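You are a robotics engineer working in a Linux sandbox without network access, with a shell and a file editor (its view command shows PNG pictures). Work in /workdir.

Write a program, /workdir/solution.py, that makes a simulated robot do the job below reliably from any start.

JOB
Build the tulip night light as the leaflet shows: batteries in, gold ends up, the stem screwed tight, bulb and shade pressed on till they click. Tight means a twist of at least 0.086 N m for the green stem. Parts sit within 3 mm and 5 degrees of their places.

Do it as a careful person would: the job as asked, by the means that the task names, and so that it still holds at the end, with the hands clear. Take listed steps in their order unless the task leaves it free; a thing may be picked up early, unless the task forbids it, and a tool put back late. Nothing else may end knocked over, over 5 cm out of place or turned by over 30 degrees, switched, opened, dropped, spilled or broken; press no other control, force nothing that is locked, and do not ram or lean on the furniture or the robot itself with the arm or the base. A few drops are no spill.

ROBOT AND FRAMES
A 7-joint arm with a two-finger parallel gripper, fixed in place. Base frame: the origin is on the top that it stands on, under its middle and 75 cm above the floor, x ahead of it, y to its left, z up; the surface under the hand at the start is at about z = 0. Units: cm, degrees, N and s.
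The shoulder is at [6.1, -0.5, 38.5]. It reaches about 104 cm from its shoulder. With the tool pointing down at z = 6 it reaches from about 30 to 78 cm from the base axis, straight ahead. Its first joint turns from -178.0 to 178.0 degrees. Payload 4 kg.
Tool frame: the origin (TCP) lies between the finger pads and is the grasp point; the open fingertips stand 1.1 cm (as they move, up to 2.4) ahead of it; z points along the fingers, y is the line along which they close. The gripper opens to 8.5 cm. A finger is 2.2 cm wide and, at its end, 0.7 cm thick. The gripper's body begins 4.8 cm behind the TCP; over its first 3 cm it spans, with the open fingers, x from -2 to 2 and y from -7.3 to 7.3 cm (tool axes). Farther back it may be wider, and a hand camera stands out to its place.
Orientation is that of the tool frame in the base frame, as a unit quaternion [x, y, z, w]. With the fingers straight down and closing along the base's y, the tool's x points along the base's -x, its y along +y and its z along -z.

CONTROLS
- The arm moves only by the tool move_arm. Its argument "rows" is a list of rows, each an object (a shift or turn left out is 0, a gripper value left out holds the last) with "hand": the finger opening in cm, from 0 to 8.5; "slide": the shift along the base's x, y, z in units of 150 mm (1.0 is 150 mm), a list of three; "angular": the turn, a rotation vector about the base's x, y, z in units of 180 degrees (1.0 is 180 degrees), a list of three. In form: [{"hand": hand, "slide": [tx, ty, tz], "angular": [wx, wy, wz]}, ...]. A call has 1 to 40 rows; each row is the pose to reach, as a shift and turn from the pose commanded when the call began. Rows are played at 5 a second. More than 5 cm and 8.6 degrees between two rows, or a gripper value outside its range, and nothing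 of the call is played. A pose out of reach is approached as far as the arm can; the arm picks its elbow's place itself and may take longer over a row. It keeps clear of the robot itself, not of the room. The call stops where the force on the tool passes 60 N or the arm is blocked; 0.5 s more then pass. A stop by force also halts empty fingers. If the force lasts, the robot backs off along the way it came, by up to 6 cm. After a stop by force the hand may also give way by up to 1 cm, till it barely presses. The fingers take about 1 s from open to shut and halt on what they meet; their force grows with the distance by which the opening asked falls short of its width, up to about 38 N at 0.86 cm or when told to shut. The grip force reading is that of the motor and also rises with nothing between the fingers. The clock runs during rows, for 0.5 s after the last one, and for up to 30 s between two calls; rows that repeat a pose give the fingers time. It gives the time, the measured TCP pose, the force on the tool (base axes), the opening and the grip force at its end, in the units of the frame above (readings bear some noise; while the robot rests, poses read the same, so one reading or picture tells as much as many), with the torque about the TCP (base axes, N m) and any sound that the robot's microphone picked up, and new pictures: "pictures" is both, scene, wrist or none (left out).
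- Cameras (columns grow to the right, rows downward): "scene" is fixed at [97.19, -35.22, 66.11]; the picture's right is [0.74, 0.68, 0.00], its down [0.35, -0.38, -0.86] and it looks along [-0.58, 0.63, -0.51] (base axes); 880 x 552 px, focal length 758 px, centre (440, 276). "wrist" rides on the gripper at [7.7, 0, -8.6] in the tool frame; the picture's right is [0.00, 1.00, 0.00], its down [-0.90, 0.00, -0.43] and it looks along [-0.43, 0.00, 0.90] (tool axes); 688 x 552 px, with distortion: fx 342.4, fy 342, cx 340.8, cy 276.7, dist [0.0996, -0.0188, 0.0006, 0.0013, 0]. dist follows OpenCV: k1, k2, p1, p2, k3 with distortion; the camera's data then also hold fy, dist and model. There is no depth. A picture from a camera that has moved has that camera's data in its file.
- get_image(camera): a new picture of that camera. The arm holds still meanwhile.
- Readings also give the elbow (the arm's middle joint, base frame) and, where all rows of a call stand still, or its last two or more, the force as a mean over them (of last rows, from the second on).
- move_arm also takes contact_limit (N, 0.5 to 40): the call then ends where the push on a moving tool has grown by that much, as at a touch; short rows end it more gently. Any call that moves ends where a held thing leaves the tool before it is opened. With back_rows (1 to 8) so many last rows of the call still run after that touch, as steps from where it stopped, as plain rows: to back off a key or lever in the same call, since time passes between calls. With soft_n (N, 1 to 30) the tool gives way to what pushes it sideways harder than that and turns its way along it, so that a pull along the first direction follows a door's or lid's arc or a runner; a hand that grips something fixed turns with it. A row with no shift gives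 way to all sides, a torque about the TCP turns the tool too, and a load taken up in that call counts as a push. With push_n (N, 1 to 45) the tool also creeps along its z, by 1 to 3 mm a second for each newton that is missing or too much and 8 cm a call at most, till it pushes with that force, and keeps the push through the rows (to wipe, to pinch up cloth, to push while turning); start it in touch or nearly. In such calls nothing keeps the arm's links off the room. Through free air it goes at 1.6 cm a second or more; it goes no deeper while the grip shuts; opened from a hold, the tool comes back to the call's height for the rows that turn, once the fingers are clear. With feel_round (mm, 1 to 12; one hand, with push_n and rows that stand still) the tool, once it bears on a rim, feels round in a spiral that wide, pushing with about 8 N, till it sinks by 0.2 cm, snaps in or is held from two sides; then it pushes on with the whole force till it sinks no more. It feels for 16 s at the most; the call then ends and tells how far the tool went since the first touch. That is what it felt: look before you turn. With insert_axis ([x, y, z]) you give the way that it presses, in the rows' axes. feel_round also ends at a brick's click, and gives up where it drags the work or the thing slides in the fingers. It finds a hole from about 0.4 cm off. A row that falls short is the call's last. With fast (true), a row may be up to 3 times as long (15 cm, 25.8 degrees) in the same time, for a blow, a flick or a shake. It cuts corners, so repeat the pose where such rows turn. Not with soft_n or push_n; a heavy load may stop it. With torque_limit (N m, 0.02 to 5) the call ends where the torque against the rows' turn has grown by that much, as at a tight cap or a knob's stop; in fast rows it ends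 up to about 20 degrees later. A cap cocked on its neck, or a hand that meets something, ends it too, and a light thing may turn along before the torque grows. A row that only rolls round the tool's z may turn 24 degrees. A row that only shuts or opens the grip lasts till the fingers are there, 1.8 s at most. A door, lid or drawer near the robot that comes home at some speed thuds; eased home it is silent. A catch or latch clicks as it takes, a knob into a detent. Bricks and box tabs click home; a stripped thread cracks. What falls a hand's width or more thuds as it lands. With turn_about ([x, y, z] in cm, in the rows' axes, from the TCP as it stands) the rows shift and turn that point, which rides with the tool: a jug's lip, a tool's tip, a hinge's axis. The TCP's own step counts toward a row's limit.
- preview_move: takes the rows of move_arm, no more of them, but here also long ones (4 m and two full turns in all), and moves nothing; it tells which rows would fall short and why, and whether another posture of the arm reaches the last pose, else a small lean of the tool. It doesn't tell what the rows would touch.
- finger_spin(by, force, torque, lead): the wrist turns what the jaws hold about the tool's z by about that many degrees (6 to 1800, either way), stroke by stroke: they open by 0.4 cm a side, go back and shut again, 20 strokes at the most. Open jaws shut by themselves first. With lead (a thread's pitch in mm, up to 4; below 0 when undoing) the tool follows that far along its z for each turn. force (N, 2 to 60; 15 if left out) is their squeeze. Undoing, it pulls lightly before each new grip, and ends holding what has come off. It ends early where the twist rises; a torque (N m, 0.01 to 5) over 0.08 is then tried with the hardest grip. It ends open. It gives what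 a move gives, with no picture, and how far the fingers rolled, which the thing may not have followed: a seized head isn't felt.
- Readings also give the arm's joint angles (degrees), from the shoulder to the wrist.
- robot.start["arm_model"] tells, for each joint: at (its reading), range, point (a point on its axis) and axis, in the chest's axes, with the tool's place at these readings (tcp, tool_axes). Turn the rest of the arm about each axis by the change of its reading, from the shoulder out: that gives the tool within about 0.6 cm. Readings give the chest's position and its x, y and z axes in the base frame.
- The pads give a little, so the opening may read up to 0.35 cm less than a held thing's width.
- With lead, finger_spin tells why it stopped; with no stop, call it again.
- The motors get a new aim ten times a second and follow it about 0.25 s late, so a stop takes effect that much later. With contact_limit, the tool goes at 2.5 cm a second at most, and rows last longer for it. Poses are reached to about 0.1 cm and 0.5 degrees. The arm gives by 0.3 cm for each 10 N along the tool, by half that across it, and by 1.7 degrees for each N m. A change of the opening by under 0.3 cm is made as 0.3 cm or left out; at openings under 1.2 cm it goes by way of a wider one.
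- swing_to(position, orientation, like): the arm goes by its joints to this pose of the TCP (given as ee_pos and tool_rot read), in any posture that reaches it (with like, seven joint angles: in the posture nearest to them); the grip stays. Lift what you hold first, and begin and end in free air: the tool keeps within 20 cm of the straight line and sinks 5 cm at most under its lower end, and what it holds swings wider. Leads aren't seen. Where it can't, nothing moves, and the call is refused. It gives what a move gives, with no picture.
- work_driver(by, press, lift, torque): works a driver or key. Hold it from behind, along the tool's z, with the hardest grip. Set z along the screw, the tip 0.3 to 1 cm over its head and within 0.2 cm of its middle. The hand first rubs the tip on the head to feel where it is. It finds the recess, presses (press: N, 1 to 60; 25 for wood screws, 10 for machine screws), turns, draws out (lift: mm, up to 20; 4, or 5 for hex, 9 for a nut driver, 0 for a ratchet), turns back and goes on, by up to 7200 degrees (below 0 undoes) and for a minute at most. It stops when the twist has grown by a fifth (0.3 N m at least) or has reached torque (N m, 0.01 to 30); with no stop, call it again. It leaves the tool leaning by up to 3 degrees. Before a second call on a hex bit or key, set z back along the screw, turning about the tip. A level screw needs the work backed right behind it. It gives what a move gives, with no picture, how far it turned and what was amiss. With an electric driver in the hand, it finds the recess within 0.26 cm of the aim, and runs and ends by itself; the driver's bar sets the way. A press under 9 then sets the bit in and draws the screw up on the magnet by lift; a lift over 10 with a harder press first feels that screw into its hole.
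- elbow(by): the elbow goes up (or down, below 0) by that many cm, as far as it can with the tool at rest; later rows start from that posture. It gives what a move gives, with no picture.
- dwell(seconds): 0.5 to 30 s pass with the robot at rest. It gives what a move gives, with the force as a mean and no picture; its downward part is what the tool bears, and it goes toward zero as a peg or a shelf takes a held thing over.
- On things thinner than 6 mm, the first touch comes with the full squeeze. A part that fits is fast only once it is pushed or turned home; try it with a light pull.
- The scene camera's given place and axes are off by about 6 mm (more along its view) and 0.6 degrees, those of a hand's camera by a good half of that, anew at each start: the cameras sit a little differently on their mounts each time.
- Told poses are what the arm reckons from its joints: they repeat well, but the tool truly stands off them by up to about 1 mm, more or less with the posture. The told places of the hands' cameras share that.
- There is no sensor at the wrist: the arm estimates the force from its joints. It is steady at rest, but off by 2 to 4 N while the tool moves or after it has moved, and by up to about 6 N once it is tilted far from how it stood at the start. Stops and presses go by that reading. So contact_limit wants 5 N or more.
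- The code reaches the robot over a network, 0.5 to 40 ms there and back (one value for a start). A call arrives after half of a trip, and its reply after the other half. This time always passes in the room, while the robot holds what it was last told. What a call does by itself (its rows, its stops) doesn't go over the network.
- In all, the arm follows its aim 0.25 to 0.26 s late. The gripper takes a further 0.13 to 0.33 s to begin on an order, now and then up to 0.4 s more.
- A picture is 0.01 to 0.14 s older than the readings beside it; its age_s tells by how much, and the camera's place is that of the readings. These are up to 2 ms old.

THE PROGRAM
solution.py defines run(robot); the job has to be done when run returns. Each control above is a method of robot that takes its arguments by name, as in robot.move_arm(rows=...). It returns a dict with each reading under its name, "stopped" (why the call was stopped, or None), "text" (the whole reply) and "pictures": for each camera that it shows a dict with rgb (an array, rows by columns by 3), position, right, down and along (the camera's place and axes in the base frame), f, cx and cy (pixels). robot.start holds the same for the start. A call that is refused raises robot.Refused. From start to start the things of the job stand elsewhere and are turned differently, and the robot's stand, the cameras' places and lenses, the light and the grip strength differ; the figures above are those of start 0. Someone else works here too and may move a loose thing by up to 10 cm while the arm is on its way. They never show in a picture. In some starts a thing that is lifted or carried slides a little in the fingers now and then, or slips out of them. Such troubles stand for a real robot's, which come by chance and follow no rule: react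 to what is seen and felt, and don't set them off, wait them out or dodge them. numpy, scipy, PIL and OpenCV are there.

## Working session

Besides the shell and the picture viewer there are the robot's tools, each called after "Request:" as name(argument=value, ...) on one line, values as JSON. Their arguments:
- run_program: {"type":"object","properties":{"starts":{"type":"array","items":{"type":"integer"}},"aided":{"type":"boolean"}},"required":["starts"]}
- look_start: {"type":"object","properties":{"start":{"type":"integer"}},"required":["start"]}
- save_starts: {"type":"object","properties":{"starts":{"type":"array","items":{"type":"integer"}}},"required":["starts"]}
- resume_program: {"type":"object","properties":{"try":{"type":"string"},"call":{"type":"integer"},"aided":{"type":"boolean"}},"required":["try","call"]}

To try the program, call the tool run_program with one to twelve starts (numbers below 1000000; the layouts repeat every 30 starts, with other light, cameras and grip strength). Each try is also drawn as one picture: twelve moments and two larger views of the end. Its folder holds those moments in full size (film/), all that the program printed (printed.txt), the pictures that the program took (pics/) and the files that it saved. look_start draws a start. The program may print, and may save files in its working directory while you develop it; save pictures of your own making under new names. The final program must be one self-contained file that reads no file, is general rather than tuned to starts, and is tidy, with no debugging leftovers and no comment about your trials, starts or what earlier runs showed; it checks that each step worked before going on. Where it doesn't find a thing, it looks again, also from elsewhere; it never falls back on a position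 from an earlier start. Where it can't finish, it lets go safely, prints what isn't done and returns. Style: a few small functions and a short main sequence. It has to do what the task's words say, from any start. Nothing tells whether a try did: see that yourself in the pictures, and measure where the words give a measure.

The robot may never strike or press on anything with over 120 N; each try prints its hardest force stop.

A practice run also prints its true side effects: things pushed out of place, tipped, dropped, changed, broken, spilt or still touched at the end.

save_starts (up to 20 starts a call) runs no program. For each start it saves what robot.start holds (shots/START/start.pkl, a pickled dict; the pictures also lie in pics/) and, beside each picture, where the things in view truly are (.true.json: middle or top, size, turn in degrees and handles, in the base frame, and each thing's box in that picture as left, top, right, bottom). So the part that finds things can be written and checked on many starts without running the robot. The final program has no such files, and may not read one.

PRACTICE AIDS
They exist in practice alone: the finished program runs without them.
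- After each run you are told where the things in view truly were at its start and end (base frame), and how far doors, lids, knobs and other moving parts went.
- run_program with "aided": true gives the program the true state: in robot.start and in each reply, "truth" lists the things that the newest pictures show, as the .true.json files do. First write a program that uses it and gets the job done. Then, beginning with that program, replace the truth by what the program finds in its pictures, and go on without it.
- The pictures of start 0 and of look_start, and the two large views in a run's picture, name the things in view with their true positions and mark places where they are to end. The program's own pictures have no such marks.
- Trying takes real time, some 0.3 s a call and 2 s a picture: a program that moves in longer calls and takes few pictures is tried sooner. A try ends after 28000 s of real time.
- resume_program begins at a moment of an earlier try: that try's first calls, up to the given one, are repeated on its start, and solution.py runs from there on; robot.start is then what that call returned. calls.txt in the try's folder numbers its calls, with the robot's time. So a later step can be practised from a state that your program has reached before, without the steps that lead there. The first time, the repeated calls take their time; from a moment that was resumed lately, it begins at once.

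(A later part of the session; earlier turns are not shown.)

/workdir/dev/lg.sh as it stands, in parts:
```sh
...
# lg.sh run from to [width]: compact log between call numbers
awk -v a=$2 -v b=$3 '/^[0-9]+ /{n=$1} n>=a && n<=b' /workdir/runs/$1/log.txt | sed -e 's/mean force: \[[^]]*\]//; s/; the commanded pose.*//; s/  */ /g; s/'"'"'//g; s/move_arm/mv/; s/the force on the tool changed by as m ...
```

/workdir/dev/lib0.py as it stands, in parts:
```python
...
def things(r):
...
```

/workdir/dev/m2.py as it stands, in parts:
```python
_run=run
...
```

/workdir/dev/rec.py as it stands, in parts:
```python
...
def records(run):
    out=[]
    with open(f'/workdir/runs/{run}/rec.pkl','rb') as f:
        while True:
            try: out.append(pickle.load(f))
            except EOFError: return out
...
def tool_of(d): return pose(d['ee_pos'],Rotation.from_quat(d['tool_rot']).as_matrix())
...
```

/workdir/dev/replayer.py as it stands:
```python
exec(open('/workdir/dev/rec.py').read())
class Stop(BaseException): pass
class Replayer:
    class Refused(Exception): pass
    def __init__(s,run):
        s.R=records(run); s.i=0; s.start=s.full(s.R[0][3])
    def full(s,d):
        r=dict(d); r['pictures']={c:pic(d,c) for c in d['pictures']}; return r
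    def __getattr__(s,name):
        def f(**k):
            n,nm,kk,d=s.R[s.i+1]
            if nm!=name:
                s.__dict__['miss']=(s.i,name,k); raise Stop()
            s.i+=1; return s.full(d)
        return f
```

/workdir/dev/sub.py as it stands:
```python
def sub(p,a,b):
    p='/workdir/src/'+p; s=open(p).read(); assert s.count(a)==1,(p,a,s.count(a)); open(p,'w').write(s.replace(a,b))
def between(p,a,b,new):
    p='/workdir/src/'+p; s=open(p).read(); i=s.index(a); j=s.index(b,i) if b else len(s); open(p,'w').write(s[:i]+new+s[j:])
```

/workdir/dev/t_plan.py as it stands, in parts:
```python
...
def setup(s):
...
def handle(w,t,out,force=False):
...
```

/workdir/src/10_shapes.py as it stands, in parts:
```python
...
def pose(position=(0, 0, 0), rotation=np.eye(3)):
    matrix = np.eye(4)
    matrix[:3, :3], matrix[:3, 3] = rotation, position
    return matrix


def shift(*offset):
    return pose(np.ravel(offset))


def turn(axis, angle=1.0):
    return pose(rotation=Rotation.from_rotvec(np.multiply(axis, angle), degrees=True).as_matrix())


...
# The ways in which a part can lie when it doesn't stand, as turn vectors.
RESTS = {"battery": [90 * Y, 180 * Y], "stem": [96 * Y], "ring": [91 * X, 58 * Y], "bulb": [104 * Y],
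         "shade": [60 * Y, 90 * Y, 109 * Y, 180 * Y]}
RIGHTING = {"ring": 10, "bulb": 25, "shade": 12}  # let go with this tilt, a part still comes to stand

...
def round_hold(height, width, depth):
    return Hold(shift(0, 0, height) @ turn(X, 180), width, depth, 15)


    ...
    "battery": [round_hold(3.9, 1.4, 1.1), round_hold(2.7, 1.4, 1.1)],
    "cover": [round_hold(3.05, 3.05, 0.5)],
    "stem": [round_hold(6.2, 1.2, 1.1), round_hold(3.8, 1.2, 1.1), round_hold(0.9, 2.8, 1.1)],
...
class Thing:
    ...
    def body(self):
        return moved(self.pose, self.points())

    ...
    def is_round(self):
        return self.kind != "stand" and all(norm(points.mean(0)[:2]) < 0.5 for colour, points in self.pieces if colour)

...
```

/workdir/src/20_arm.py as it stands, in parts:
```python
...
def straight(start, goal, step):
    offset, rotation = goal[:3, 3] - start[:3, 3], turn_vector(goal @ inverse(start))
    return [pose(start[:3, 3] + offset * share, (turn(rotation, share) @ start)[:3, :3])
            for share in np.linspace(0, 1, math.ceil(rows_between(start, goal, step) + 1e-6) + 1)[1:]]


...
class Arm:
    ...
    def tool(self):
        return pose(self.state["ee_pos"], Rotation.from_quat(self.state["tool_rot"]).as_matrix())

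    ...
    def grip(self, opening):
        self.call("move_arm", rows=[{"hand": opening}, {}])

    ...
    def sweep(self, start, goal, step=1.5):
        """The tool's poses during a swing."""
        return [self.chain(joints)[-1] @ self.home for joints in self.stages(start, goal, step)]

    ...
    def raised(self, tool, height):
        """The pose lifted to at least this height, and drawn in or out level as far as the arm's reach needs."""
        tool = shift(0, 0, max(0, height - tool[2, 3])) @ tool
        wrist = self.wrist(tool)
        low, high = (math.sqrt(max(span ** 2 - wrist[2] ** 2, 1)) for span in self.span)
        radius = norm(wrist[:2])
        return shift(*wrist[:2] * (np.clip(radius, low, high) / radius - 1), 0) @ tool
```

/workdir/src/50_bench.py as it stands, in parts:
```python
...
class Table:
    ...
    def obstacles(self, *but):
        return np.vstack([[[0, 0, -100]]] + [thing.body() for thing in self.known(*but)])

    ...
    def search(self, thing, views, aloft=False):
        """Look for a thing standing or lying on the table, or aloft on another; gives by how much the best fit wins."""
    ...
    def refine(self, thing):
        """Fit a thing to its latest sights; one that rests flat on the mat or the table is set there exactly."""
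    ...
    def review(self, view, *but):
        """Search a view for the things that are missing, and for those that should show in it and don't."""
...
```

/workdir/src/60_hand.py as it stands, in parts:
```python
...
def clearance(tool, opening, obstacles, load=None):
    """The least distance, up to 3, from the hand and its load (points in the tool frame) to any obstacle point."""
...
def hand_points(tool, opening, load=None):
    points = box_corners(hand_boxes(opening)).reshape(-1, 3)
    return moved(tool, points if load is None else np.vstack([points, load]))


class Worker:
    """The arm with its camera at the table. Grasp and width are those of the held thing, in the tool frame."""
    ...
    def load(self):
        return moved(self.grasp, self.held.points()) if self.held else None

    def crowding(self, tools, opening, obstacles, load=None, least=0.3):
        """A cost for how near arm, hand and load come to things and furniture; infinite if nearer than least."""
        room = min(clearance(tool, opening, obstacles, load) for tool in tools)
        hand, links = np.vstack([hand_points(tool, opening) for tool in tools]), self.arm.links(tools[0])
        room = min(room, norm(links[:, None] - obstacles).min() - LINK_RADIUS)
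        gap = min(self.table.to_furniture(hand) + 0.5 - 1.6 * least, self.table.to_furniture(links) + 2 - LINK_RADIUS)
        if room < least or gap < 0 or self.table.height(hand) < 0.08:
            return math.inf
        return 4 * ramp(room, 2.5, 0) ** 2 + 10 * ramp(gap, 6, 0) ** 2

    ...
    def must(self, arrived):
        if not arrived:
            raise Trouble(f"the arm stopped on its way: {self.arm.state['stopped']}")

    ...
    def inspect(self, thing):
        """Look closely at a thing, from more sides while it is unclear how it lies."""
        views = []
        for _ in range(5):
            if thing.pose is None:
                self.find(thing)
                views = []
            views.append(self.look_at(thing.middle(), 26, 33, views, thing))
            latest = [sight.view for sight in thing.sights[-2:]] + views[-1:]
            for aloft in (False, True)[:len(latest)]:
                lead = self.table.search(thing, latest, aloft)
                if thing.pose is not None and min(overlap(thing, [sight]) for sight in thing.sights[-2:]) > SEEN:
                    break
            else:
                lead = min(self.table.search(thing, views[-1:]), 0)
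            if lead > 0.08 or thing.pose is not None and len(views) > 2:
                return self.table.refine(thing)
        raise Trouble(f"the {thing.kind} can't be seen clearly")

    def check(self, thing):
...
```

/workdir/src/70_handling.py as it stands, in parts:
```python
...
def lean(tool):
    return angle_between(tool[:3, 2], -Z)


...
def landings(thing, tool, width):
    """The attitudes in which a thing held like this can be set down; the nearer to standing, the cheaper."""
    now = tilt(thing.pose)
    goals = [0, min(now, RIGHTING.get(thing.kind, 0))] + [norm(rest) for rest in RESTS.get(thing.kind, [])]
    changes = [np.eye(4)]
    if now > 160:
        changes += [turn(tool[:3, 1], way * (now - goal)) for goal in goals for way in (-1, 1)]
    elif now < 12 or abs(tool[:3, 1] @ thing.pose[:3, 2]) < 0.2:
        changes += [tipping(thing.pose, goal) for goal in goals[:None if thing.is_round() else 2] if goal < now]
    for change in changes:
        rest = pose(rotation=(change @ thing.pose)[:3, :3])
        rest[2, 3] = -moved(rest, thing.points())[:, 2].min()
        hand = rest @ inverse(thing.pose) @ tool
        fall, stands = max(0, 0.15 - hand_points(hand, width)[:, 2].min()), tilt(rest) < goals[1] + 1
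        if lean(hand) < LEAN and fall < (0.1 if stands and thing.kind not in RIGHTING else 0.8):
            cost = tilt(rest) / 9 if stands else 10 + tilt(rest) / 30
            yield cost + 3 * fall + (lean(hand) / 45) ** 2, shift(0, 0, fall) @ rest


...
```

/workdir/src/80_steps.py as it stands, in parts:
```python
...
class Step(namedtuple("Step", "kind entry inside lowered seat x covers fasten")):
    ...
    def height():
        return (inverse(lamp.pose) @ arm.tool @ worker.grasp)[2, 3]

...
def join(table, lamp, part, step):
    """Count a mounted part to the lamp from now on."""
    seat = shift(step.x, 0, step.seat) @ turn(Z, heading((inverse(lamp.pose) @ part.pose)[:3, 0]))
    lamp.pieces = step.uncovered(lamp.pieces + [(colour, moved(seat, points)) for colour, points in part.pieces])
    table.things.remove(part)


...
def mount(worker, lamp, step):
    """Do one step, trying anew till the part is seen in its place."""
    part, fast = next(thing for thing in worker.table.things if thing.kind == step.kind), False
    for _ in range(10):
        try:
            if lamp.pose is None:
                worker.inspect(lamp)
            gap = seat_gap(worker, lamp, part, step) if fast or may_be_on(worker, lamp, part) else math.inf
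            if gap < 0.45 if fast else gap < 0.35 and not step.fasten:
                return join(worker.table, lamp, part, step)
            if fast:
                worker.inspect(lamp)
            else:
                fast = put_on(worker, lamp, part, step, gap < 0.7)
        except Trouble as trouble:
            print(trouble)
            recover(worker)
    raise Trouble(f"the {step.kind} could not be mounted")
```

```bash
cd /workdir && for r in runs/01[6-9]_start* runs/02[0-5]_start*; do [ -f $r/log.txt ] || continue; a=$(grep -E 'seat_gap' $r/log.txt | sed "s/'//g" | grep -E 'stem \[' | grep -oE 'pot \[[^]]*\] tilt [0-9.]* ERR \[[^]]*\] true tilt [0-9]* dyaw -?[0-9]*' | grep -oE 'dyaw.*' | tr '\n' ' ' | sed 's/dyaw //'); n=$(grep -c finger_spin $r/log.txt); l=$(grep finger_spin $r/log.txt | tail -3 | grep -oE 'rolled: [-0-9.]*' | tr '\n' ' ' | sed 's/rolled: //g; s/\.0//g'); echo -n "$(basename $r | sed 's/_start/:/') n$n y$a($l) | "; done | fold -w 200
```

```text
016:13 n6 y6 (360 12 2 ) | 016:14 n6 y3 (360 2 2 ) | 016:15 n6 y2 (360 2 1 ) | 016:16 n6 y3 (360 2 2 ) | 016:17 n6 y1 (360 2 1 ) | 016:18 n6 y-10 (360 2 2 ) | 016:25 n6 y-0 (360 2 2 ) | 016:26 n6 y-5 
(360 2 1 ) | 016:29 n6 y6 (360 2 2 ) | 016:3 n6 y-1 (360 2 2 ) | 016:8 n0 y() | 016:9 n6 y16 (360 2 2 ) | 017:3 n6 y(0 0 0 ) | 018:104 n6 y3 (360 21 0 ) | 018:127 n6 y-5 (360 2 2 ) | 018:130 n6 y10 (3
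60 11 1 ) | 018:131 n6 y7 (360 2 2 ) | 018:142 n6 y18 (360 2 2 ) | 018:148 n6 y2 (360 2 0 ) | 018:149 n6 y4 (360 2 1 ) | 018:18 n5 y-1 dyaw -3 (360 324 1 ) | 018:3 n6 y2 (360 2 2 ) | 018:8 n0 y() | 02
3:0 n18 y-8 (90 2 1 ) | 023:1 n18 y-0 (90 2 1 ) | 023:12 n18 y7 (90 2 2 ) | 023:18 n18 y-1 (90 2 2 ) | 023:19 n18 y0 (90 2 1 ) | 023:2 n18 y2 (90 2 2 ) | 023:20 n18 y0 (90 2 2 ) | 023:3 n18 y-1 (90 2 
2 ) | 023:4 n18 y10 (90 2 2 ) | 023:5 n18 y6 (90 2 2 ) | 023:6 n18 y6 (90 2 2 ) | 023:8 n18 y-2 (90 2 2 ) | 024:304 n18 y(90 2 2 ) | 024:307 n18 y(90 2 2 ) | 024:310 n18 y(90 2 2 ) | 024:311 n18 y(90 
2 1 ) | 024:317 n18 y(90 2 2 ) | 024:321 n18 y(90 2 2 ) | 024:322 n18 y(90 2 2 ) | 024:323 n18 y(90 2 2 ) | 024:324 n18 y(90 2 2 ) | 024:327 n18 y(90 2 2 ) | 024:328 n18 y(90 2 2 ) | 024:329 n18 y(90 
2 2 ) | 025:1 n19 y81 (90 1 2 ) | 025:10 n18 y-3 dyaw -3 (90 2 2 ) | 025:12 n0 y() | 025:2 n18 y1 (90 2 2 ) | 025:20 n2 y(0 0 ) | 025:21 n18 y1 (90 2 2 ) | 025:22 n18 y1 (90 2 2 ) | 025:5 n18 y1 (90 2
 2 ) | 025:6 n18 y2 (90 2 1 ) | 025:7 n0 y() | 
```

```bash
cd /workdir && cat dev/rec.py | head -30; cat dev/t_plan.py
```

```text
import pickle,glob,sys,os,json,time
SRC=''.join(open(f).read() for f in sorted(glob.glob('/workdir/src/*.py')))+open('/workdir/dev/proxy.py').read()
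exec(SRC)
def records(run):
    out=[]
    with open(f'/workdir/runs/{run}/rec.pkl','rb') as f:
        while True:
            try: out.append(pickle.load(f))
            except EOFError: return out
def pic(d,cam='wrist'):
    p=dict(d['pictures'][cam]); p['rgb']=cv2.imdecode(p['png'],1); return p
def tool_of(d): return pose(d['ee_pos'],Rotation.from_quat(d['tool_rot']).as_matrix())
def grid(ims,n,path='/tmp/a.png'):
    h=max(i.shape[0] for i in ims); w=max(i.shape[1] for i in ims)
    m=-(-len(ims)//n); W=np.zeros((h*m,w*n,3),np.uint8)
    for k,i in enumerate(ims): W[(k//n)*h:(k//n)*h+i.shape[0],(k%n)*w:(k%n)*w+i.shape[1]]=i
    cv2.imwrite(path,W[:,:,::-1])
def show(view): return (255*np.clip(view.rgb*0.75,0,1)**0.65).astype(np.uint8)
class Fake:
    def __init__(s,start): s.start=dict(start); s.start['pictures']={c:pic(start,c) for c in start['pictures']}
def replay(run,kinds=('pot','stand','cover','shade','stem','ring','battery','battery','bulb')):
    R=records(run); things=[Thing(k) for k in kinds]; w=Worker(Fake(R[0][3]),things); views=[]
    for n,name,k,d in R[1:]:
        if name=='get_image' and 'wrist' in d['pictures']:
            p=pic(d); tool=told_pose(p)@inverse(w.eye)
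            v=View(p,w.camera,moved(tool,box_corners(hand_boxes(d['state']['gripper_width'])[:4]))); v.n=n; v.truth=d.get('truth'); v.tool=tool; views.append(v)
    return w,things,views
def overlay(view,things,table=None,scale=1,edge=False):
    im=cv2.resize(show(view),None,fx=scale,fy=scale,interpolation=cv2.INTER_CUBIC)
    for t in things:
exec(open('/workdir/dev/rec.py').read())
def setup(s):
    st=pickle.load(open(f'/workdir/shots/{s}/start.pkl','rb'))
    class R: start=st
    tr={}
    for c in ('scene','wrist'):
        for x in true_things(json.load(open(f'/workdir/shots/{s}/pics/000_{c}.true.json'))): tr[(x['name'],round(x['centre'][0]),round(x['centre'][1]))]=x
    things=[true_thing(x) for x in tr.values() if x['name'].split()[-1] in HOLDS or x['name']=='battery stand']
    w=Worker(R,things)
    m=[x for x in tr.values() if x['name'].endswith('mat')]
    if m:
        m=m[0]; M=shift(*m['centre'][:2],0)@turn(Z,m['yaw'])
        if moved(inverse(M),[6,0,0])[1]>0: M=M@turn(Z,180)
        w.table.mat=M; w.arm.shunned=moved(M,TROLLEY)
    arm=w.arm; arm.state=dict(arm.state)
    def call(control,**k):
        arm.state['ee_pos']=arm.aim[:3,3]; arm.state['tool_rot']=Rotation.from_matrix(arm.aim[:3,:3]).as_quat()
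        arm.state['joint angles']=arm.solve(arm.aim,k.get('like',arm.state['joint angles'])); w.worst.append((round(w.table.to_furniture(hand_points(arm.aim,arm.width)),1),round(w.table.to_furniture(arm.links(arm.aim)),1))); arm.state['stopped']=None
        for r in k.get('rows',[]):
            if 'hand' in r: arm.state['gripper_width']=r['hand']
        return True
    arm.call=call; w.worst=[]
    return w
def settle(w,t):
    if tilt(t.pose)<RIGHTING.get(t.kind,0)+2: t.pose=about(t.pose[:3,3],tipping(t.pose,0))@t.pose
    t.pose=shift(0,0,-w.table.height(t.body()))@t.pose
def handle(w,t,out,force=False):
    for n in range(6):
        if is_handy(w,t) and not force: return True
        force=False
        t0=time.process_time()
        w.go(w.viewpoint(t.middle(),26,33,[],t),8.5)
        g=choose_grip(w,t); t1=time.process_time()
        w.go(g.tool@BACK,g.opening); w.arm.line(g.tool); w.arm.grip(g.width)
        w.held,w.grasp,w.width=t,inverse(g.tool)@t.pose,g.width
        w.arm.line(shift(0,0,4)@g.tool); t.pose=w.arm.aim@w.grasp
        t2=time.process_time(); l=choose_landing(w); t3=time.process_time()
        w.go(shift(0,0,3)@l); w.arm.line(l); fall=w.table.height(moved(l,w.load()))
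        a=tilt(t.pose); w.let_go(); b=tilt(t.pose); settle(w,t)
        out.append('%s %.0f>%.0f w%.1f lean %.0f>%.0f fall %.1f [%.1f %.1f]'%(t.kind,a,b,g.width,lean(g.tool),lean(l),fall,t1-t0,t3-t2))
    return False
def build(w,out):
    lamp=[t for t in w.table.things if t.kind=='pot'][0]
    for step in STEPS:
        c=[t for t in w.table.things if t.kind==step.kind]
        if not c: out.append('no '+step.kind); continue
        t=c[0]
        for _ in range(3):
            g=choose_grip(w,t)
            if g.mounts: break
            out.append('NOT MOUNTABLE'); handle(w,t,out,True)
        w.go(g.tool@BACK,g.opening); w.arm.line(g.tool); w.arm.grip(g.width)
        w.held,w.grasp,w.width=t,inverse(g.tool)@t.pose,g.width
        w.arm.line(shift(0,0,5)@g.tool)
        w.arm.berth=BERTH+6*(step.fasten is screw); spin=choose_spin(w,lamp,step)
        w.go(w.arm.raised(on_lamp(w,lamp,step,step.entry+5.5,spin)@shift(-4,0,0),0)); w.go(on_lamp(w,lamp,step,step.entry+1.5,spin))
        low=on_lamp(w,lamp,step,step.seat,spin); w.arm.line(low)
        f=w.table.to_furniture(w.arm.links(low)),w.table.to_furniture(hand_points(low,g.width))
        if f[0]<8 or f[1]<3 or w.arm.strain(low)>2: out.append('%s furn %.1f %.1f strain %.1f'%(step.kind,*f,w.arm.strain(low)))
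        w.let_go(); join(w.table,lamp,t,step)
if __name__=='__main__' and sys.argv[0].endswith('t_plan.py'):
  for s in map(int,sys.argv[1:]):
    w=setup(s); out=[]
    try:
        for t in sorted([t for t in w.table.things if t.kind!='stand'],key=lambda t:['pot','battery','cover','stem','ring','bulb','shade'].index(t.kind)):
            if not handle(w,t,out): out.append('FAILED')
        build(w,out)
    except Trouble as e: out.append('TROUBLE %s'%e)
    except IndexError: out.append('nopot')
    print(s,np.min(w.worst or [0],0),' | '.join(out),flush=True)
```

```bash
cd /workdir && cat > /tmp/t5.py <<'E'
exec(open('/workdir/dev/replayer.py').read())
R=Replayer('025_start5')
import builtins
_go=Worker.go
def go(w,goal,opening=None):
    try: return _go(w,goal,opening)
    except Trouble as e:
        if 'free' not in str(e): raise
        arm=w.arm; ob=w.table.obstacles(w.held); after=arm.width if opening is None else opening
        print('call',R.i,'aim',arm.aim[:3,3],'lean',lean(arm.aim),'goal',goal[:3,3],goal[:3,2],'clear',clearance(arm.aim,arm.width,ob),clearance(goal,after,ob))
        for h in np.arange(13.5,46,4.5):
            up,over=arm.raised(arm.aim,h),arm.raised(goal,h); sw=arm.sweep(up,over)
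            print(h,over[:3,3],'minz %.1f'%min(hand_points(t,arm.width)[:,2].min() for t in sw),[round(min(clearance(t,8.5,ob) for t in p),1) for p in (straight(arm.aim,up,1),sw,straight(over,goal,1))])
        raise Stop()
Worker.go=go
_check=Worker.check; count=[0]; done=[]
def check(w,thing):
    if w.held and w.held.kind=='shade' and thing.kind=='pot' and not done:
        done.append(1); w.arm.grip(w.arm.width+0.9); w.robot.dwell(seconds=0.5); w.arm.grip(0)
    return _check(w,thing)
Worker.check=check
try: _run(R)
except Stop: print('stop',R.i)
E
cd /tmp && time python3 /tmp/t5.py
```

```text
Traceback (most recent call last):
  File "/tmp/t5.py", line 22, in <module>
    try: _run(R)
         ^^^^
NameError: name '_run' is not defined. Did you mean: 'run'?

real	0m0.497s
user	0m0.480s
sys	0m0.087s
```

```bash
cd /tmp && sed -i 's/try: _run(R)/try: run(R)/' t5.py && time python3 /tmp/t5.py
```

```text
the shade slipped out of the fingers
call 328 aim [ 46.91 -14.71  18.18] lean 0.0 goal [ 42.48 -22.56   7.76] [ 0.19  0.76 -0.62] clear 3.0 0.32795294766377525
13.5 [ 42.48 -22.56  13.5 ] minz 10.0 [3.0, np.float64(0.0), np.float64(0.0)]
18.0 [ 42.48 -22.56  18.  ] minz 12.8 [3.0, np.float64(1.0), np.float64(0.0)]
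22.5 [ 42.48 -22.56  22.5 ] minz 17.2 [3.0, 3.0, np.float64(0.0)]
27.0 [ 42.48 -22.56  27.  ] minz 21.7 [3.0, 3.0, np.float64(0.0)]
31.5 [ 42.48 -22.56  31.5 ] minz 26.2 [3.0, 3.0, np.float64(0.0)]
36.0 [ 42.48 -22.56  36.  ] minz 30.7 [3.0, 3.0, np.float64(0.0)]
40.5 [ 42.48 -22.56  40.5 ] minz 35.2 [3.0, 3.0, np.float64(0.0)]
45.0 [ 42.48 -22.56  45.  ] minz 39.7 [3.0, 3.0, np.float64(0.0)]
stop 328
real	0m44.855s
user	0m44.717s
sys	0m0.396s
```

```bash
cd /workdir && for r in runs/01[6-9]_start* runs/02[0-5]_start*; do [ -f $r/log.txt ] || continue; a=$(sed "s/'//g" $r/log.txt | python3 -c "
import sys,re
out=[];last=None
for l in sys.stdin:
    m=re.search(r'>> (inspect|check_grasp) \(shade \[.*?\] tilt ([\d.]+)(?: ERR \[.*?\] true tilt (\d+))?',l)
    if m:
        if m[1]=='inspect': out.append('I%.0f%s'%(float(m[2]),'(%s)'%m[3] if m[3] and abs(float(m[3])-float(m[2]))>5 else ''))
        else: last='%.0f'%float(m[2])
    m=re.search(r'choose_grip \(shade, RESTAGE, lean (\d+)',l)
    if m: out.append('g'+m[1])
    if '>> set_down' in l and last: out.append('>'+last); last=None
if any(o[0]=='g' for o in out): print(' '.join(out))
"); [ -n "$a" ] && echo "$(basename $r) $a"; done
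```

```text
016_start13 I0 I0 g20 >0 I0 I0
016_start14 I90 I90 g42 >0 I0
016_start15 I0 I0 g10 >0 I0 I0
016_start16 I94 I93 g24 >12 I0 I0
016_start17 I180 I180 g20 >109 I109 I109 I109 g39 >12 I0 I0
016_start18 I0 I0 g10 >0 I0 I0
016_start25 I109 I109 g41 >12 I0 I0
016_start26 I0 I0 g10 >0 I0 I0
016_start3 I109 I109 g39 >12 I0 I0
016_start8 I109 I109 g52
016_start9 I0 I0 g10 >0 I0 I0
018_start104 I90 I90 g42 >0 I0
018_start127 I0 I0 g10 >0 I0 I0
018_start130 I0 I0 g20 >0 I0 I0
018_start18 I0 I0 g10 >0 I0 I0
018_start3 I108 I109 g39 >12 I0 I0
018_start8 I109 I109 g52
023_start0 I0 I0 g30 >0 I0 I0
023_start18 I0 I0 g10 >0 I0 I0
023_start3 I108 I109 g39 >12 I0 I0
023_start4 I0 I0 g10 >0 I0 I0
023_start6 I0 I0 g20 >0 I0 I0
023_start8 I109 I109 g52 >109 I109 I109 I67(109) g37 I109 g49 >12 I0 I0
024_start304 I0 I0 g10 >0 I0 I0
024_start307 I0 I0 g10 >0 I0 I0
024_start310 I0 I0 g20 >0 I0 I0
024_start317 I180 I180 g20 >109 I60 I109 I109 g51 >0 I0 I0
024_start324 I0 I0 g30 >0 I0 I0
025_start10 I0 I0 g20 >0 I0 I0
025_start5 I0 I108 g32 >60 I107 g7 >60 I56(109) g6 >12 I109 g51 I109 g2 >90 I109(90) g39 I109(90) g39 I109(90) g39 I109(90) g39
025_start6 I0 I0 g20 >0 I0 I0
025_start7 I0 I0 g10 >0 I0
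```

```bash
cd /workdir && python3 - <<'E'
import json,glob,collections,pickle
c=collections.defaultdict(set)
for f in glob.glob('shots/*/pics/*.true.json'):
    t=json.load(open(f)); t=t.get('things',t) if isinstance(t,dict) else t
    for x in t:
        if x.get('tilt',0)>3: c[x['name']].add((round(x['tilt']),int(f.split('/')[1])%30))
for k,v in c.items(): print(k,sorted(v))
import re
c=collections.defaultdict(collections.Counter)
for f in glob.glob('runs/*/log.txt'):
    for l in open(f):
        m=re.search(r">> inspect \(?'?(\w+) \[.*?true tilt (\d+)",l)
        if m and int(m[2])>3: c[m[1]][int(m[2])]+=1
for k,v in c.items(): print(k,dict(v))
E
```

```text
purple tulip shade [(90, 14), (90, 16), (109, 3), (109, 8), (109, 25), (180, 17)]
green stem [(86, 26), (96, 29)]
brown battery cover [(5, 29), (8, 23)]
purple toy tulip [(35, 3), (35, 4), (35, 25)]
blue battery [(90, 13)]
cream lamp pot [(6, 19), (7, 24)]
stem {86: 3, 96: 30, 99: 1}
shade {109: 44, 90: 11, 180: 3}
cover {5: 3, 180: 9}
ring {88: 9}
battery {90: 13}
pot {6: 5, 7: 2}
```

```bash
cd /workdir && grep -B6 -A2 'on its way: None' runs/025_start10/log.txt | sed "s/'//g; s/mean force: \[[^]]*\]//" | cut -c1-260 | head -24
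```

```text
(no output)
```

```bash
cd /workdir && awk '/FAULT s/{f=1} f' runs/025_start20/log.txt | sed "s/'//g; s/mean force: \[[^]]*\]//; s/  */ /g; s/; the commanded pose.*//" | cut -c1-210 | head -34
```

```text
 FAULT shift
104 move_arm {rows: 5} t177 [38.24 37.77 19.15] F [-0.8, -1.0, 0.5] w1.19 q [48, 39, -1, 93, 1, 48, 13] 
105 move_arm {rows: 3} t179 [38.25 37.72 18.52] F [-0.2, -0.9, 1.0] w1.19 q [48, 40, -1, 94, 1, 47, 13] 
106 move_arm {rows: 4, contact_limit: 6} t180 [38.26 37.74 18.02] F [-1.0, -1.1, 1.3] w1.19 q [48, 40, -1, 94, 1, 46, 13] 
107 move_arm {rows: 6, contact_limit: 6} t182 [38.24 37.74 16.85] F [-0.6, -0.5, 1.7] w1.19 q [48, 41, -1, 94, 1, 45, 13] 
 >> insert [0.9s]
108 move_arm {rows: 2} t183 [38.23 37.74 16.85] F [-0.8, -0.6, 1.4] w2.38 q [48, 41, -1, 95, 1, 44, 13] 
109 move_arm {rows: 2} t184 [38.29 37.82 16.84] F [-1.0, -0.6, 0.9] w2.38 q [48, 41, -1, 94, 1, 45, 13] 
110 finger_spin {by: 90, force: 15, torque: 0.12, lead: 4} t186 [38.29 37.82 16.84] F [-1.1, -0.7, 0.9] w0.00 q [48, 41, -1, 94, 1, 45, 13] | fingers rolled: 0.0 | strokes: 0 | stopped: the jaws are shut, and h
111 move_arm {rows: 2} t188 [38.29 37.81 16.84] F [-1.0, -0.5, 1.1] w1.58 q [48, 41, -1, 94, 1, 45, 13] 
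112 move_arm {rows: 4} t189 [38.32 37.81 22.89] F [-0.4, -0.2, -0.5] w1.58 q [48, 36, -2, 91, 1, 54, 13] 
113 move_arm {rows: 3} t190 [38.34 37.85 25.87] F [-0.6, -0.3, 0.3] w1.58 q [48, 34, -2, 88, 1, 58, 13] 
 >> recover [0.0s]
114 move_arm {rows: 2} t192 [38.33 37.82 25.84] F [-0.8, -0.1, -0.6] w8.51 q [48, 34, -2, 88, 1, 58, 13] 
115 move_arm {rows: 4} t194 [41.17 41.1 30.14] F [-1.2, -1.3, 1.2] w8.51 q [50, 36, 2, 75, -1, 69, 1] 
116 picture
117 swing_to {} t198 [44.28 31.42 28.44] F [0.0, 0.3, -0.7] w8.51 q [31, 34, 1, 84, -16, 68, -64] 
118 picture
119 swing_to {} t207 [28.71 37.98 28.48] F [-0.3, 0.3, 1.3] w8.51 q [70, 24, 1, 103, 18, 52, 89] 
120 picture
 >> seat_gap (inf, stem NONE [[38.2, 37.8, 5.6]], pot [37.09 35.71 5.45] tilt 0.0 ERR [-5.91 6.21 -0.05] true tilt 0 dyaw -1, , False) [1.1s]
121 swing_to {} t209 [29.9 42.03 29.61] F [-1.0, -1.1, 0.4] w8.51 q [60, 29, -1, 89, 1, 62, 78] 
122 picture
 >> search (stem NONE [[38.2, 37.8, 5.6]], lead 0.00, , 1, ) [0.2s]
123 swing_to {} t214 [43.44 42.97 29.58] F [-2.6, 0.6, 0.3] w8.51 q [49, 40, 1, 68, 0, 72, 1] 
124 picture
 >> search (stem NONE [[38.2, 37.8, 5.6]], lead 0.00, , 1, ) [0.1s]
 >> search (stem [38.24 37.79 5.52] tilt 0.2 ERR [ 0.04 -0.01 -0.08] true tilt 0, lead 0.76, ov 0.96, 2, ALOFT) [1.8s]
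125 move_arm {rows: 5} t217 [40.46 40.45 19.67] F [0.2, 0.1, 0.5] w8.51 q [49, 42, 0, 86, 0, 52, 0] 
126 picture
 >> search (stem NONE [[38.2, 37.8, 5.6]], lead 0.00, , 3, ) [0.8s]
 >> search (stem [38.25 37.78 5.51] tilt 0.4 ERR [ 0.05 -0.02 -0.09] true tilt 0, lead 0.80, ov 0.98, 3, ALOFT) [3.4s]
 >> inspect (stem [38.27 37.8 5.6 ] tilt 0.0 ERR [ 0.07 -0. -0. ] true tilt 0, ov 0.99) [6.8s]
 >> choose_grip (stem, RESTAGE, lean 0, w, 1.2, 8.5, [38.27 37.8 8.13]) [60.6s]
```

```bash
cd /workdir && cat runs/025_start10/printed.txt; grep -B5 -m2 '>> recover' runs/025_start10/log.txt | sed "s/'//g; s/mean force: \[[^]]*\]//; s/  */ /g" | cut -c1-330 | tail -7
```

```text
FAULT 10 stem aside
the stem slipped out of the fingers
the arm stopped on its way: the held thing left the tool; the commanded pose is now the measured one
the stem slipped out of the fingers
the arm stopped on its way: None
The night light is built.
time 813.7 calls 392
--
210 swing_to {} t351 [60.05 -8.93 19.78] F [-1.3, -1.2, -0.5] w0.00 q [-21, 46, -22, 81, 19, 57, 59] heard: thud | stopped: the held thing left the tool; the commanded pose is now the measured one
 !! insert TROUBLE the arm stopped on its way: the held thing left the tool; the commanded pose is now the measured one
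211 move_arm {rows: 3} t352 [60.09 -8.43 22.78] F [-0.4, 1.8, -1.0] w0.00 q [-21, 44, -23, 79, 18, 61, 60] 
212 picture
 !! check_grasp TROUBLE the stem slipped out of the fingers
 >> recover [0.2s]
```

```bash
cd /workdir && awk '/FAULT s/{f=1} f' runs/025_start10/log.txt | grep -E '>>|!!|FAULT|stopped|short' | grep -v 'search\|update\|finger_spin' | sed "s/'//g; s/mean force: \[[^]]*\]//; s/  */ /g" | cut -c1-200 | head -60
```

```text
 FAULT slip
 !! check_grasp TROUBLE the stem slipped out of the fingers
 !! insert TROUBLE the stem slipped out of the fingers
 >> recover [0.0s]
 >> seat_gap (inf, stem NONE [[45.5, -35.1, 1.2]], pot [ 56.32 -34.66 5.45] tilt 0.0 ERR [ 0.12 0.04 -0.05] true tilt 0 dyaw 0, , False) [1.0s]
 >> inspect (stem [ 45.53 -35.06 1.22] tilt 99.0 ERR [0.03 0.04 0.02] true tilt 99, ov 0.96) [0.7s]
 >> choose_grip (stem, RESTAGE, lean 1, w, 1.2, 3.5999999999999996, [ 44.37 -35.11 2.61]) [0.8s]
 >> check_grasp (stem [ 45.52 -34.98 7.28] tilt 99.4 ERR [0.02 0.02 0.08] true tilt 99, ov 0.94, grasp [ 6.02 -0. 0.46] axis [-0.98 0. 0.18]) [0.3s]
 >> choose_landing [2.3s]
 >> check_grasp (stem [53.76 -5.29 4.84] tilt 99.6 ERR [0.06 0.01 0.14] true tilt 99, ov 0.89, grasp [ 6.02 -0. 0.44] axis [-0.98 0. 0.18]) [0.3s]
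 >> set_down [2.7s]
 >> inspect (stem [53.87 -5.42 1.66] tilt 96.0 ERR [ 0.07 -0.02 0.06] true tilt 96, ov 0.95) [0.2s]
 >> choose_grip (stem, RESTAGE, lean 36, w, 1.2, 3.5999999999999996, [53.9 -5.02 3.38]) [0.6s]
 >> check_grasp (stem [53.91 -5.57 5.46] tilt 96.0 ERR [ 0.01 -0.07 -0.04] true tilt 96, ov 0.95, grasp [-2.9 -0.01 3.78] axis [ 0.86 0. -0.5 ]) [0.3s]
 >> choose_landing [3.4s]
 >> check_grasp (stem [54.76 -2.28 4.56] tilt 96.0 ERR [ 0.06 -0.08 -0.04] true tilt 96, ov 0.96, grasp [-2.9 -0.01 3.8 ] axis [ 0.86 0. -0.5 ]) [0.2s]
 >> set_down [3.7s]
 >> inspect (stem [54.89 -2.27 1.66] tilt 96.0 ERR [ 0.09 -0.07 0.06] true tilt 96, ov 0.99) [0.4s]
 >> choose_grip (stem, RESTAGE, lean 36, w, 1.2, 3.5999999999999996, [54.64 -4.24 3.38]) [0.7s]
 >> check_grasp (stem [54.89 -2.39 5.61] tilt 96.0 ERR [ 0.09 -0.19 0.01] true tilt 96, ov 0.98, grasp [-4.91 0.01 5.02] axis [ 0.87 -0. -0.5 ]) [0.2s]
 >> choose_landing [1.2s]
 >> check_grasp (stem [60.23 -4.53 8.51] tilt 0.1 ERR [ 0.03 -0.13 0.01] true tilt 0, ov 0.98, grasp [-4.94 0.01 5.04] axis [ 0.87 -0. -0.5 ]) [0.3s]
 >> set_down [1.6s]
 >> inspect (stem [60.34 -4.51 5.6 ] tilt 0.0 ERR [ 0.04 -0.01 -0. ] true tilt 0, ov 0.99) [0.4s]
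 >> choose_grip (stem, mounts, lean 0, w, 1.2, 3.5999999999999996, [60.34 -4.51 8.13]) [3.1s]
 >> check_grasp (stem [60.3 -4.45 9.68] tilt 0.1 ERR [-0. 0.05 0.08] true tilt 0, ov 0.96, grasp [-0.03 0.01 7.42] axis [-0. -0. -1.]) [0.2s]
210 swing_to {} t351 [60.05 -8.93 19.78] F [-1.3, -1.2, -0.5] w0.00 q [-21, 46, -22, 81, 19, 57, 59] heard: thud | stopped: the held thing left the tool; the commanded pose is now the measured one
 !! insert TROUBLE the arm stopped on its way: the held thing left the tool; the commanded pose is now the measured one
 !! check_grasp TROUBLE the stem slipped out of the fingers
 >> recover [0.2s]
 >> inspect (stem [60.41 -6.23 5.6 ] tilt 0.0 ERR [ 0.11 -0.03 0. ] true tilt 0, ov 0.99) [0.6s]
 >> choose_grip (stem, mounts, lean 0, w, 1.2, 3.5999999999999996, [60.41 -6.23 8.13]) [2.6s]
 >> check_grasp (stem [60.42 -6.19 9.71] tilt 0.1 ERR [0.02 0.01 0.11] true tilt 0, ov 0.98, grasp [-0.1 -0.01 7.43] axis [ 0. 0. -1.]) [0.3s]
 >> check_grasp (stem [ 52.43 -34.21 20.61] tilt 0.3 ERR [ 0.13 -0.01 0.01] true tilt 0, ov 0.93, grasp [-0.12 -0.01 7.59] axis [ 0. 0. -1.]) [0.2s]
 >> check_grasp (stem [ 56.47 -34.63 16.72] tilt 0.3 ERR [0.07 0.07 0.02] true tilt 0, ov 0.93, grasp [-0.1 -0.01 7.58] axis [ 0. 0. -1.]) [0.2s]
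232 move_arm {rows: 6, contact_limit: 6} t381 [ 56.41 -34.72 17.81] F [-0.6, 0.5, 0.2] w1.15 q [-38, 54, -7, 65, 7, 62, 24] stopped in row 5: the force on the tool changed by as much as was asked; the
 >> insert [1.0s]
 >> recover [0.0s]
 >> seat_gap (0.38, stem [ 56.25 -34.85 14.58] tilt 0.1 ERR [ 0.05 -0.05 -0.02] true tilt 0, pot [ 56.3 -34.82 5.45] tilt 0.0 ERR [ 0.1 -0.02 -0.05] true tilt 0 dyaw -3, ov 0.87, off [-0.03 0.03 0.38]
 >> inspect (stem [ 56.25 -34.83 14.61] tilt 0.2 ERR [ 0.05 -0.03 0.01] true tilt 0, ov 0.88) [5.1s]
 >> choose_grip (stem, mounts, lean 0, w, 1.2, 3.5999999999999996, [ 56.24 -34.83 17.14]) [2.2s]
 >> seat_gap (0.13, stem [ 56.32 -34.77 14.32] tilt 0.1 ERR [0.12 0.03 0.12] true tilt 0, pot [ 56.36 -34.78 5.45] tilt 0.0 ERR [ 0.16 0.02 -0.05] true tilt 0 dyaw -3, ov 0.87, off [-0.02 0.03 0.12] t
 >> mount [36.2s]
 >> inspect (ring [ 63.3 -13.88 3.8 ] tilt 0.0 ERR [ 0.1 0.02 -0. ] true tilt 0 dyaw 0, ov 0.99) [2.8s]
 >> choose_grip (ring, mounts, lean 0, w, 2.4, 4.8, [ 63.3 -13.88 3.9 ]) [0.5s]
 >> check_grasp (ring [ 63.31 -13.83 7.74] tilt 0.1 ERR [ 0.01 0.07 -0.06] true tilt 0 dyaw 0, ov 0.99, grasp [-0.12 0. 3.35] axis [ 0. -0. -1.]) [0.4s]
 >> check_grasp (ring [ 53.3 -37.23 27.9 ] tilt 0.1 ERR [-0. -0.03 -0. ] true tilt 0 dyaw 0, ov 0.96, grasp [-0.12 0. 3.33] axis [ 0. -0. -1.]) [0.3s]
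 >> check_grasp (ring [ 56.44 -34.69 24.14] tilt 0.1 ERR [0.04 0.01 0.24] true tilt 0 dyaw -4, ov 0.88, grasp [-0.07 0. 3.03] axis [ 0. -0. -1.]) [0.5s]
 >> insert [1.6s]
 >> seat_gap (0.25, ring [ 56.22 -34.69 13.96] tilt 0.9 ERR [ 0.02 0.11 -0.24] true tilt 0 dyaw 0, pot [ 56.33 -34.78 5.45] tilt 0.0 ERR [ 0.13 0.02 -0.05] true tilt 0 dyaw -3, ov 0.99, off [ 0.01 0.0
 >> mount [6.0s]
 >> inspect (bulb [ 60.17 -25.36 2.1 ] tilt 0.0 ERR [0.07 0.04 0. ] true tilt 0, ov 0.90) [6.2s]
 >> choose_grip (bulb, mounts, lean 0, w, 1.8, 4.2, [ 60.17 -25.36 3.77]) [2.2s]
 >> check_grasp (bulb [ 60.27 -25.26 6.37] tilt 0.2 ERR [0.17 0.14 0.17] true tilt 0, ov 0.42, grasp [0.04 0. 2.9 ] axis [ 0. 0. -1.]) [0.4s]
 >> check_grasp (bulb [ 53.92 -31.66 26.25] tilt 0.3 ERR [ 0.12 -0.06 0.25] true tilt 0, ov 0.91, grasp [0.05 0. 2.89] axis [ 0. 0. -1.]) [0.3s]
 >> check_grasp (bulb [ 56.41 -34.79 22.15] tilt 0.3 ERR [ 0.21 -0.09 0.25] true tilt 0, ov 0.88, grasp [0.05 0. 2.88] axis [ 0. -0. -1.]) [0.4s]
 >> insert [1.6s]
 >> seat_gap (0.23, bulb [ 56.24 -34.87 19.86] tilt 2.2 ERR [ 0.04 -0.07 0.16] true tilt 0, pot [ 56.3 -34.78 5.45] tilt 0.0 ERR [ 0.1 0.02 -0.05] true tilt 0 dyaw -3, ov 0.83, off [-0.16 0. 0.16] til
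 >> mount [11.0s]
 >> inspect (shade [ 71.3 -23.36 3.25] tilt 0.0 ERR [ 0.1 0.04 -0.05] true tilt 0, ov 0.97) [1.4s]
```

```bash
cd /workdir && awk '/^232 /{f=1} f' runs/025_start10/log.txt | awk '{print} />> recover/{exit}' | tail -9 | sed "s/'//g; s/mean force: \[[^]]*\]//; s/  */ /g" | cut -c1-330
```

```text
232 move_arm {rows: 6, contact_limit: 6} t381 [ 56.41 -34.72 17.81] F [-0.6, 0.5, 0.2] w1.15 q [-38, 54, -7, 65, 7, 62, 24] stopped in row 5: the force on the tool changed by as much as was asked; the commanded pose now lies on the rows line, as far along as the tool got
233 move_arm {rows: 4, push_n: 9, feel_round: 4} t399 [ 56.22 -34.74 17.23] F [-2.1, -3.6, 8.4] w1.15 q [-38, 53, -7, 67, 6, 60, 24] | the tool went since the first touch: [-0.13, -0.02, -0.03]
 >> insert [1.0s]
234 move_arm {rows: 2} t401 [ 56.24 -34.74 17.22] F [-0.4, 1.0, -0.3] w2.48 q [-38, 53, -7, 67, 6, 60, 24] 
235 move_arm {rows: 2} t402 [ 56.24 -34.23 16.47] F [-0.2, 0.4, 0.6] w2.48 q [-38, 54, -7, 66, 6, 60, 24] 
236 move_arm {rows: 2} t403 [ 56.24 -34.23 16.46] F [-0.2, 1.1, 0.6] w4.09 q [-38, 54, -7, 66, 6, 60, 24] 
237 move_arm {rows: 4} t404 [ 56.23 -34.3 22.54] F [-0.9, 1.5, -0.1] w4.09 q [-38, 50, -7, 63, 6, 68, 25] 
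238 move_arm {rows: 3} t405 [ 56.25 -34.23 25.49] F [-1.5, 1.8, -1.1] w4.09 q [-38, 48, -7, 61, 6, 72, 25] 
 >> recover [0.0s]
```

```bash
cd /workdir && python3 - <<'E'
exec(open('/workdir/dev/rec.py').read())
for n,name,k,d in records('025_start10'):
    if 229<=n<=237 and name!='get_image':
        rows=k.get('rows',[]); r=rows[-1] if rows else {}
        print(n,{a:b for a,b in k.items() if a!='rows'},len(rows),np.round(np.multiply(r.get('slide',[0]*3),15),2),np.round(np.multiply(r.get('angular',[0]*3),180),1),'->',d['ee_pos'],np.round(tool_of(d)[:3,2],3),d['contact_force'])
        if n in(232,233,234,235): print('    ',[l for l in d['text'].split('\n') if not l.startswith(('time','ee_pos','tool_rot','contact_force:','gripper_','joint','elbow','chest','pictures'))])
E
```

```text
230 {} 3 [-0.01  0.01 -0.71] [-0. -0.  0.] -> [56.38, -34.64, 18.71] [ 0. -0. -1.] [-0.1, 0.6, -0.1]
231 {'contact_limit': 6} 4 [ 0.04 -0.02 -0.53] [ 0.2  0.1 -0.2] -> [56.42, -34.69, 18.13] [ 0.  0. -1.] [-1.2, 1.3, 0.2]
232 {'contact_limit': 6} 6 [-0.   0.  -1.1] [-0.  0.  0.] -> [56.41, -34.72, 17.81] [-0.  0. -1.] [-0.6, 0.5, 0.2]
     ['moment: [-0.17, 0.06, -0.04]', "stopped in row 5: the force on the tool changed by as much as was asked; the commanded pose now lies on the row's line, as far along as the tool got"]
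233 {'push_n': 9, 'feel_round': 4} 4 [0 0 0] [0 0 0] -> [56.22, -34.74, 17.23] [ 0.01 -0.01 -1.  ] [-2.1, -3.6, 8.4]
     ['mean force: [-2.05, 0.96, 7.21]', 'moment: [-0.03, -0.11, -0.2]', 'the tool went since the first touch: [-0.13, -0.02, -0.03]']
234 {} 2 [0 0 0] [0 0 0] -> [56.24, -34.74, 17.22] [ 0.01 -0.01 -1.  ] [-0.4, 1.0, -0.3]
     ['mean force: [-0.84, 0.27, -0.42]', 'moment: [-0.21, -0.02, -0.16]']
235 {} 2 [0.09 0.09 0.01] [0.4 0.4 0. ] -> [56.24, -34.23, 16.47] [-0.    0.01 -1.  ] [-0.2, 0.4, 0.6]
     ['moment: [-0.2, -0.07, -0.03]']
236 {} 2 [0 0 0] [0 0 0] -> [56.24, -34.23, 16.46] [-0.    0.01 -1.  ] [-0.2, 1.1, 0.6]
237 {} 4 [ 0.02 -0.05  6.  ] [0. 0. 0.] -> [56.23, -34.3, 22.54] [-0.    0.01 -1.  ] [-0.9, 1.5, -0.1]
```

```bash
cd /workdir && cp -r src /tmp/src_before_026 && python3 - <<'E'
exec(open('/workdir/dev/sub.py').read())
sub('10_shapes.py','''RESTS = {"battery": [90 * Y, 180 * Y], "stem": [96 * Y], "ring": [91 * X, 58 * Y], "bulb": [104 * Y],
         "shade": [60 * Y, 90 * Y, 109 * Y, 180 * Y]}
RIGHTING = {"ring": 10, "bulb": 25, "shade": 12}  # let go with this tilt, a part still comes to stand''',
'''RESTS = {"battery": [90 * Y, 180 * Y], "cover": [180 * Y], "stem": [96 * Y], "ring": [90 * X, 58 * Y],
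         "bulb": [104 * Y], "shade": [90 * Y, 109 * Y, 180 * Y]}
RIGHTING = {"cover": 62, "ring": 10, "bulb": 25, "shade": 12}  # let go with this tilt, a part still comes to stand''')
sub('10_shapes.py','''"cover": [round_hold(3.05, 3.05, 0.5)],''','''"cover": [round_hold(3.05, 3.05, 0.5), round_hold(0.9, 8.0, 1.1)],''')
sub('60_hand.py','''        room = min(clearance(tool, opening, obstacles, load) for tool in tools)
        hand,''','''        descent = [shift(0, 0, height) @ tools[-1] for height in (4, 8, 12)]
        room = min(clearance(tool, opening, obstacles, load) for tool in tools + descent)
        hand,''')
sub('60_hand.py','''                return self.table.refine(thing)
''','''                self.table.refine(thing)
                return self.table.review(views[-1], thing, self.held)
''')
sub('60_hand.py','''{self.arm.state['stopped']}")''','''{self.arm.state['stopped'] or 'it fell short'}")''')
sub('70_handling.py','''    elif now < 12 or abs(tool[:3, 1] @ thing.pose[:3, 2]) < 0.2:''','''    elif now < 12 or not thing.is_round() or abs(tool[:3, 1] @ thing.pose[:3, 2]) < 0.2:''')
sub('80_steps.py','''False
    for _ in range(10):''','''False
    for _ in range(15):''')
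E
cat > dev/t_lie.py <<'E'
exec(open('/workdir/dev/t_plan.py').read())
import random
kind=sys.argv[1]; rest=eval(sys.argv[2]); 
for s in map(int,sys.argv[3:]):
    w=setup(s); out=[]; rng=np.random.default_rng(s)
    c=[t for t in w.table.things if t.kind==kind]
    if not c: continue
    t=c[0]
    for o in list(w.table.things):
        if o is not t and o.kind in ('battery','stem','cover') : w.table.things.remove(o)
    t.pose=shift(t.pose[:3,3])@turn(Z,rng.uniform(0,360))@turn(rest); t.pose=shift(0,0,-w.table.height(t.body()))@t.pose
    try:
        if not handle(w,t,out): out.append('FAILED')
    except Trouble as e: out.append('TROUBLE %s'%e)
    print(s,' | '.join(out),flush=True)
E
(python3 dev/t_lie.py ring '90*X' 1 2 5 6 7 9 > /tmp/o1 2>&1 &  python3 dev/t_lie.py cover '180*Y' 1 2 5 6 7 9 > /tmp/o2 2>&1; wait); cut -c1-300 /tmp/o1 /tmp/o2
```

```text
1 ring 90>10 w0.2 lean 20>66 fall -0.0 [0.3 0.8]
2 ring 90>10 w0.2 lean 20>66 fall 0.0 [0.3 0.9]
5 ring 90>10 w0.2 lean 20>66 fall 0.0 [0.4 0.9]
6 ring 90>90 w0.2 lean 0>0 fall 0.0 [0.4 1.3] | ring 90>10 w0.2 lean 20>66 fall -0.0 [0.3 0.7]
7 ring 90>10 w0.2 lean 20>66 fall -0.0 [0.3 0.5]
9 ring 90>10 w0.2 lean 20>66 fall -0.0 [0.4 0.8]
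1 cover 180>180 w8.0 lean 20>20 fall 0.0 [1.5 2.9] | cover 180>180 w8.0 lean 0>0 fall 0.0 [1.4 3.1] | cover 180>180 w8.0 lean 0>0 fall -0.0 [1.4 3.4] | cover 180>180 w8.0 lean 0>0 fall -0.0 [1.3 3.0] | cover 180>180 w8.0 lean 0>0 fall -0.0 [1.3 2.9] | cover 180>180 w8.0 lean 0>0 fall -0.0 [1.3 3.0] 
2 cover 180>180 w8.0 lean 0>0 fall 0.0 [1.7 3.9] | cover 180>180 w8.0 lean 0>0 fall -0.0 [1.3 4.2] | cover 180>180 w8.0 lean 0>0 fall 0.0 [1.4 4.3] | cover 180>180 w8.0 lean 0>0 fall -0.0 [1.3 4.0] | cover 180>180 w8.0 lean 0>0 fall -0.0 [1.3 4.1] | cover 180>180 w8.0 lean 0>0 fall 0.0 [1.2 3.9] | F
5 cover 180>180 w8.0 lean 10>10 fall 0.0 [1.3 3.2] | cover 180>62 w8.0 lean 60>58 fall -0.0 [1.2 1.4]
6 cover 180>180 w8.0 lean 0>0 fall 0.0 [1.4 5.4] | cover 180>62 w8.0 lean 60>58 fall -0.0 [1.5 1.3]
7 cover 180>180 w8.0 lean 20>20 fall -0.0 [1.6 3.6] | cover 180>62 w8.0 lean 60>58 fall -0.0 [1.2 1.6]
9 cover 180>180 w8.0 lean 10>10 fall 0.0 [1.3 3.2] | cover 180>180 w8.0 lean 0>0 fall 0.0 [1.2 3.1] | cover 180>180 w8.0 lean 0>0 fall -0.0 [1.2 3.1] | cover 180>180 w8.0 lean 0>0 fall -0.0 [1.3 3.3] | cover 180>180 w8.0 lean 0>0 fall -0.0 [1.3 3.1] | cover 180>180 w8.0 lean 0>0 fall -0.0 [1.2 3.1] 
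```

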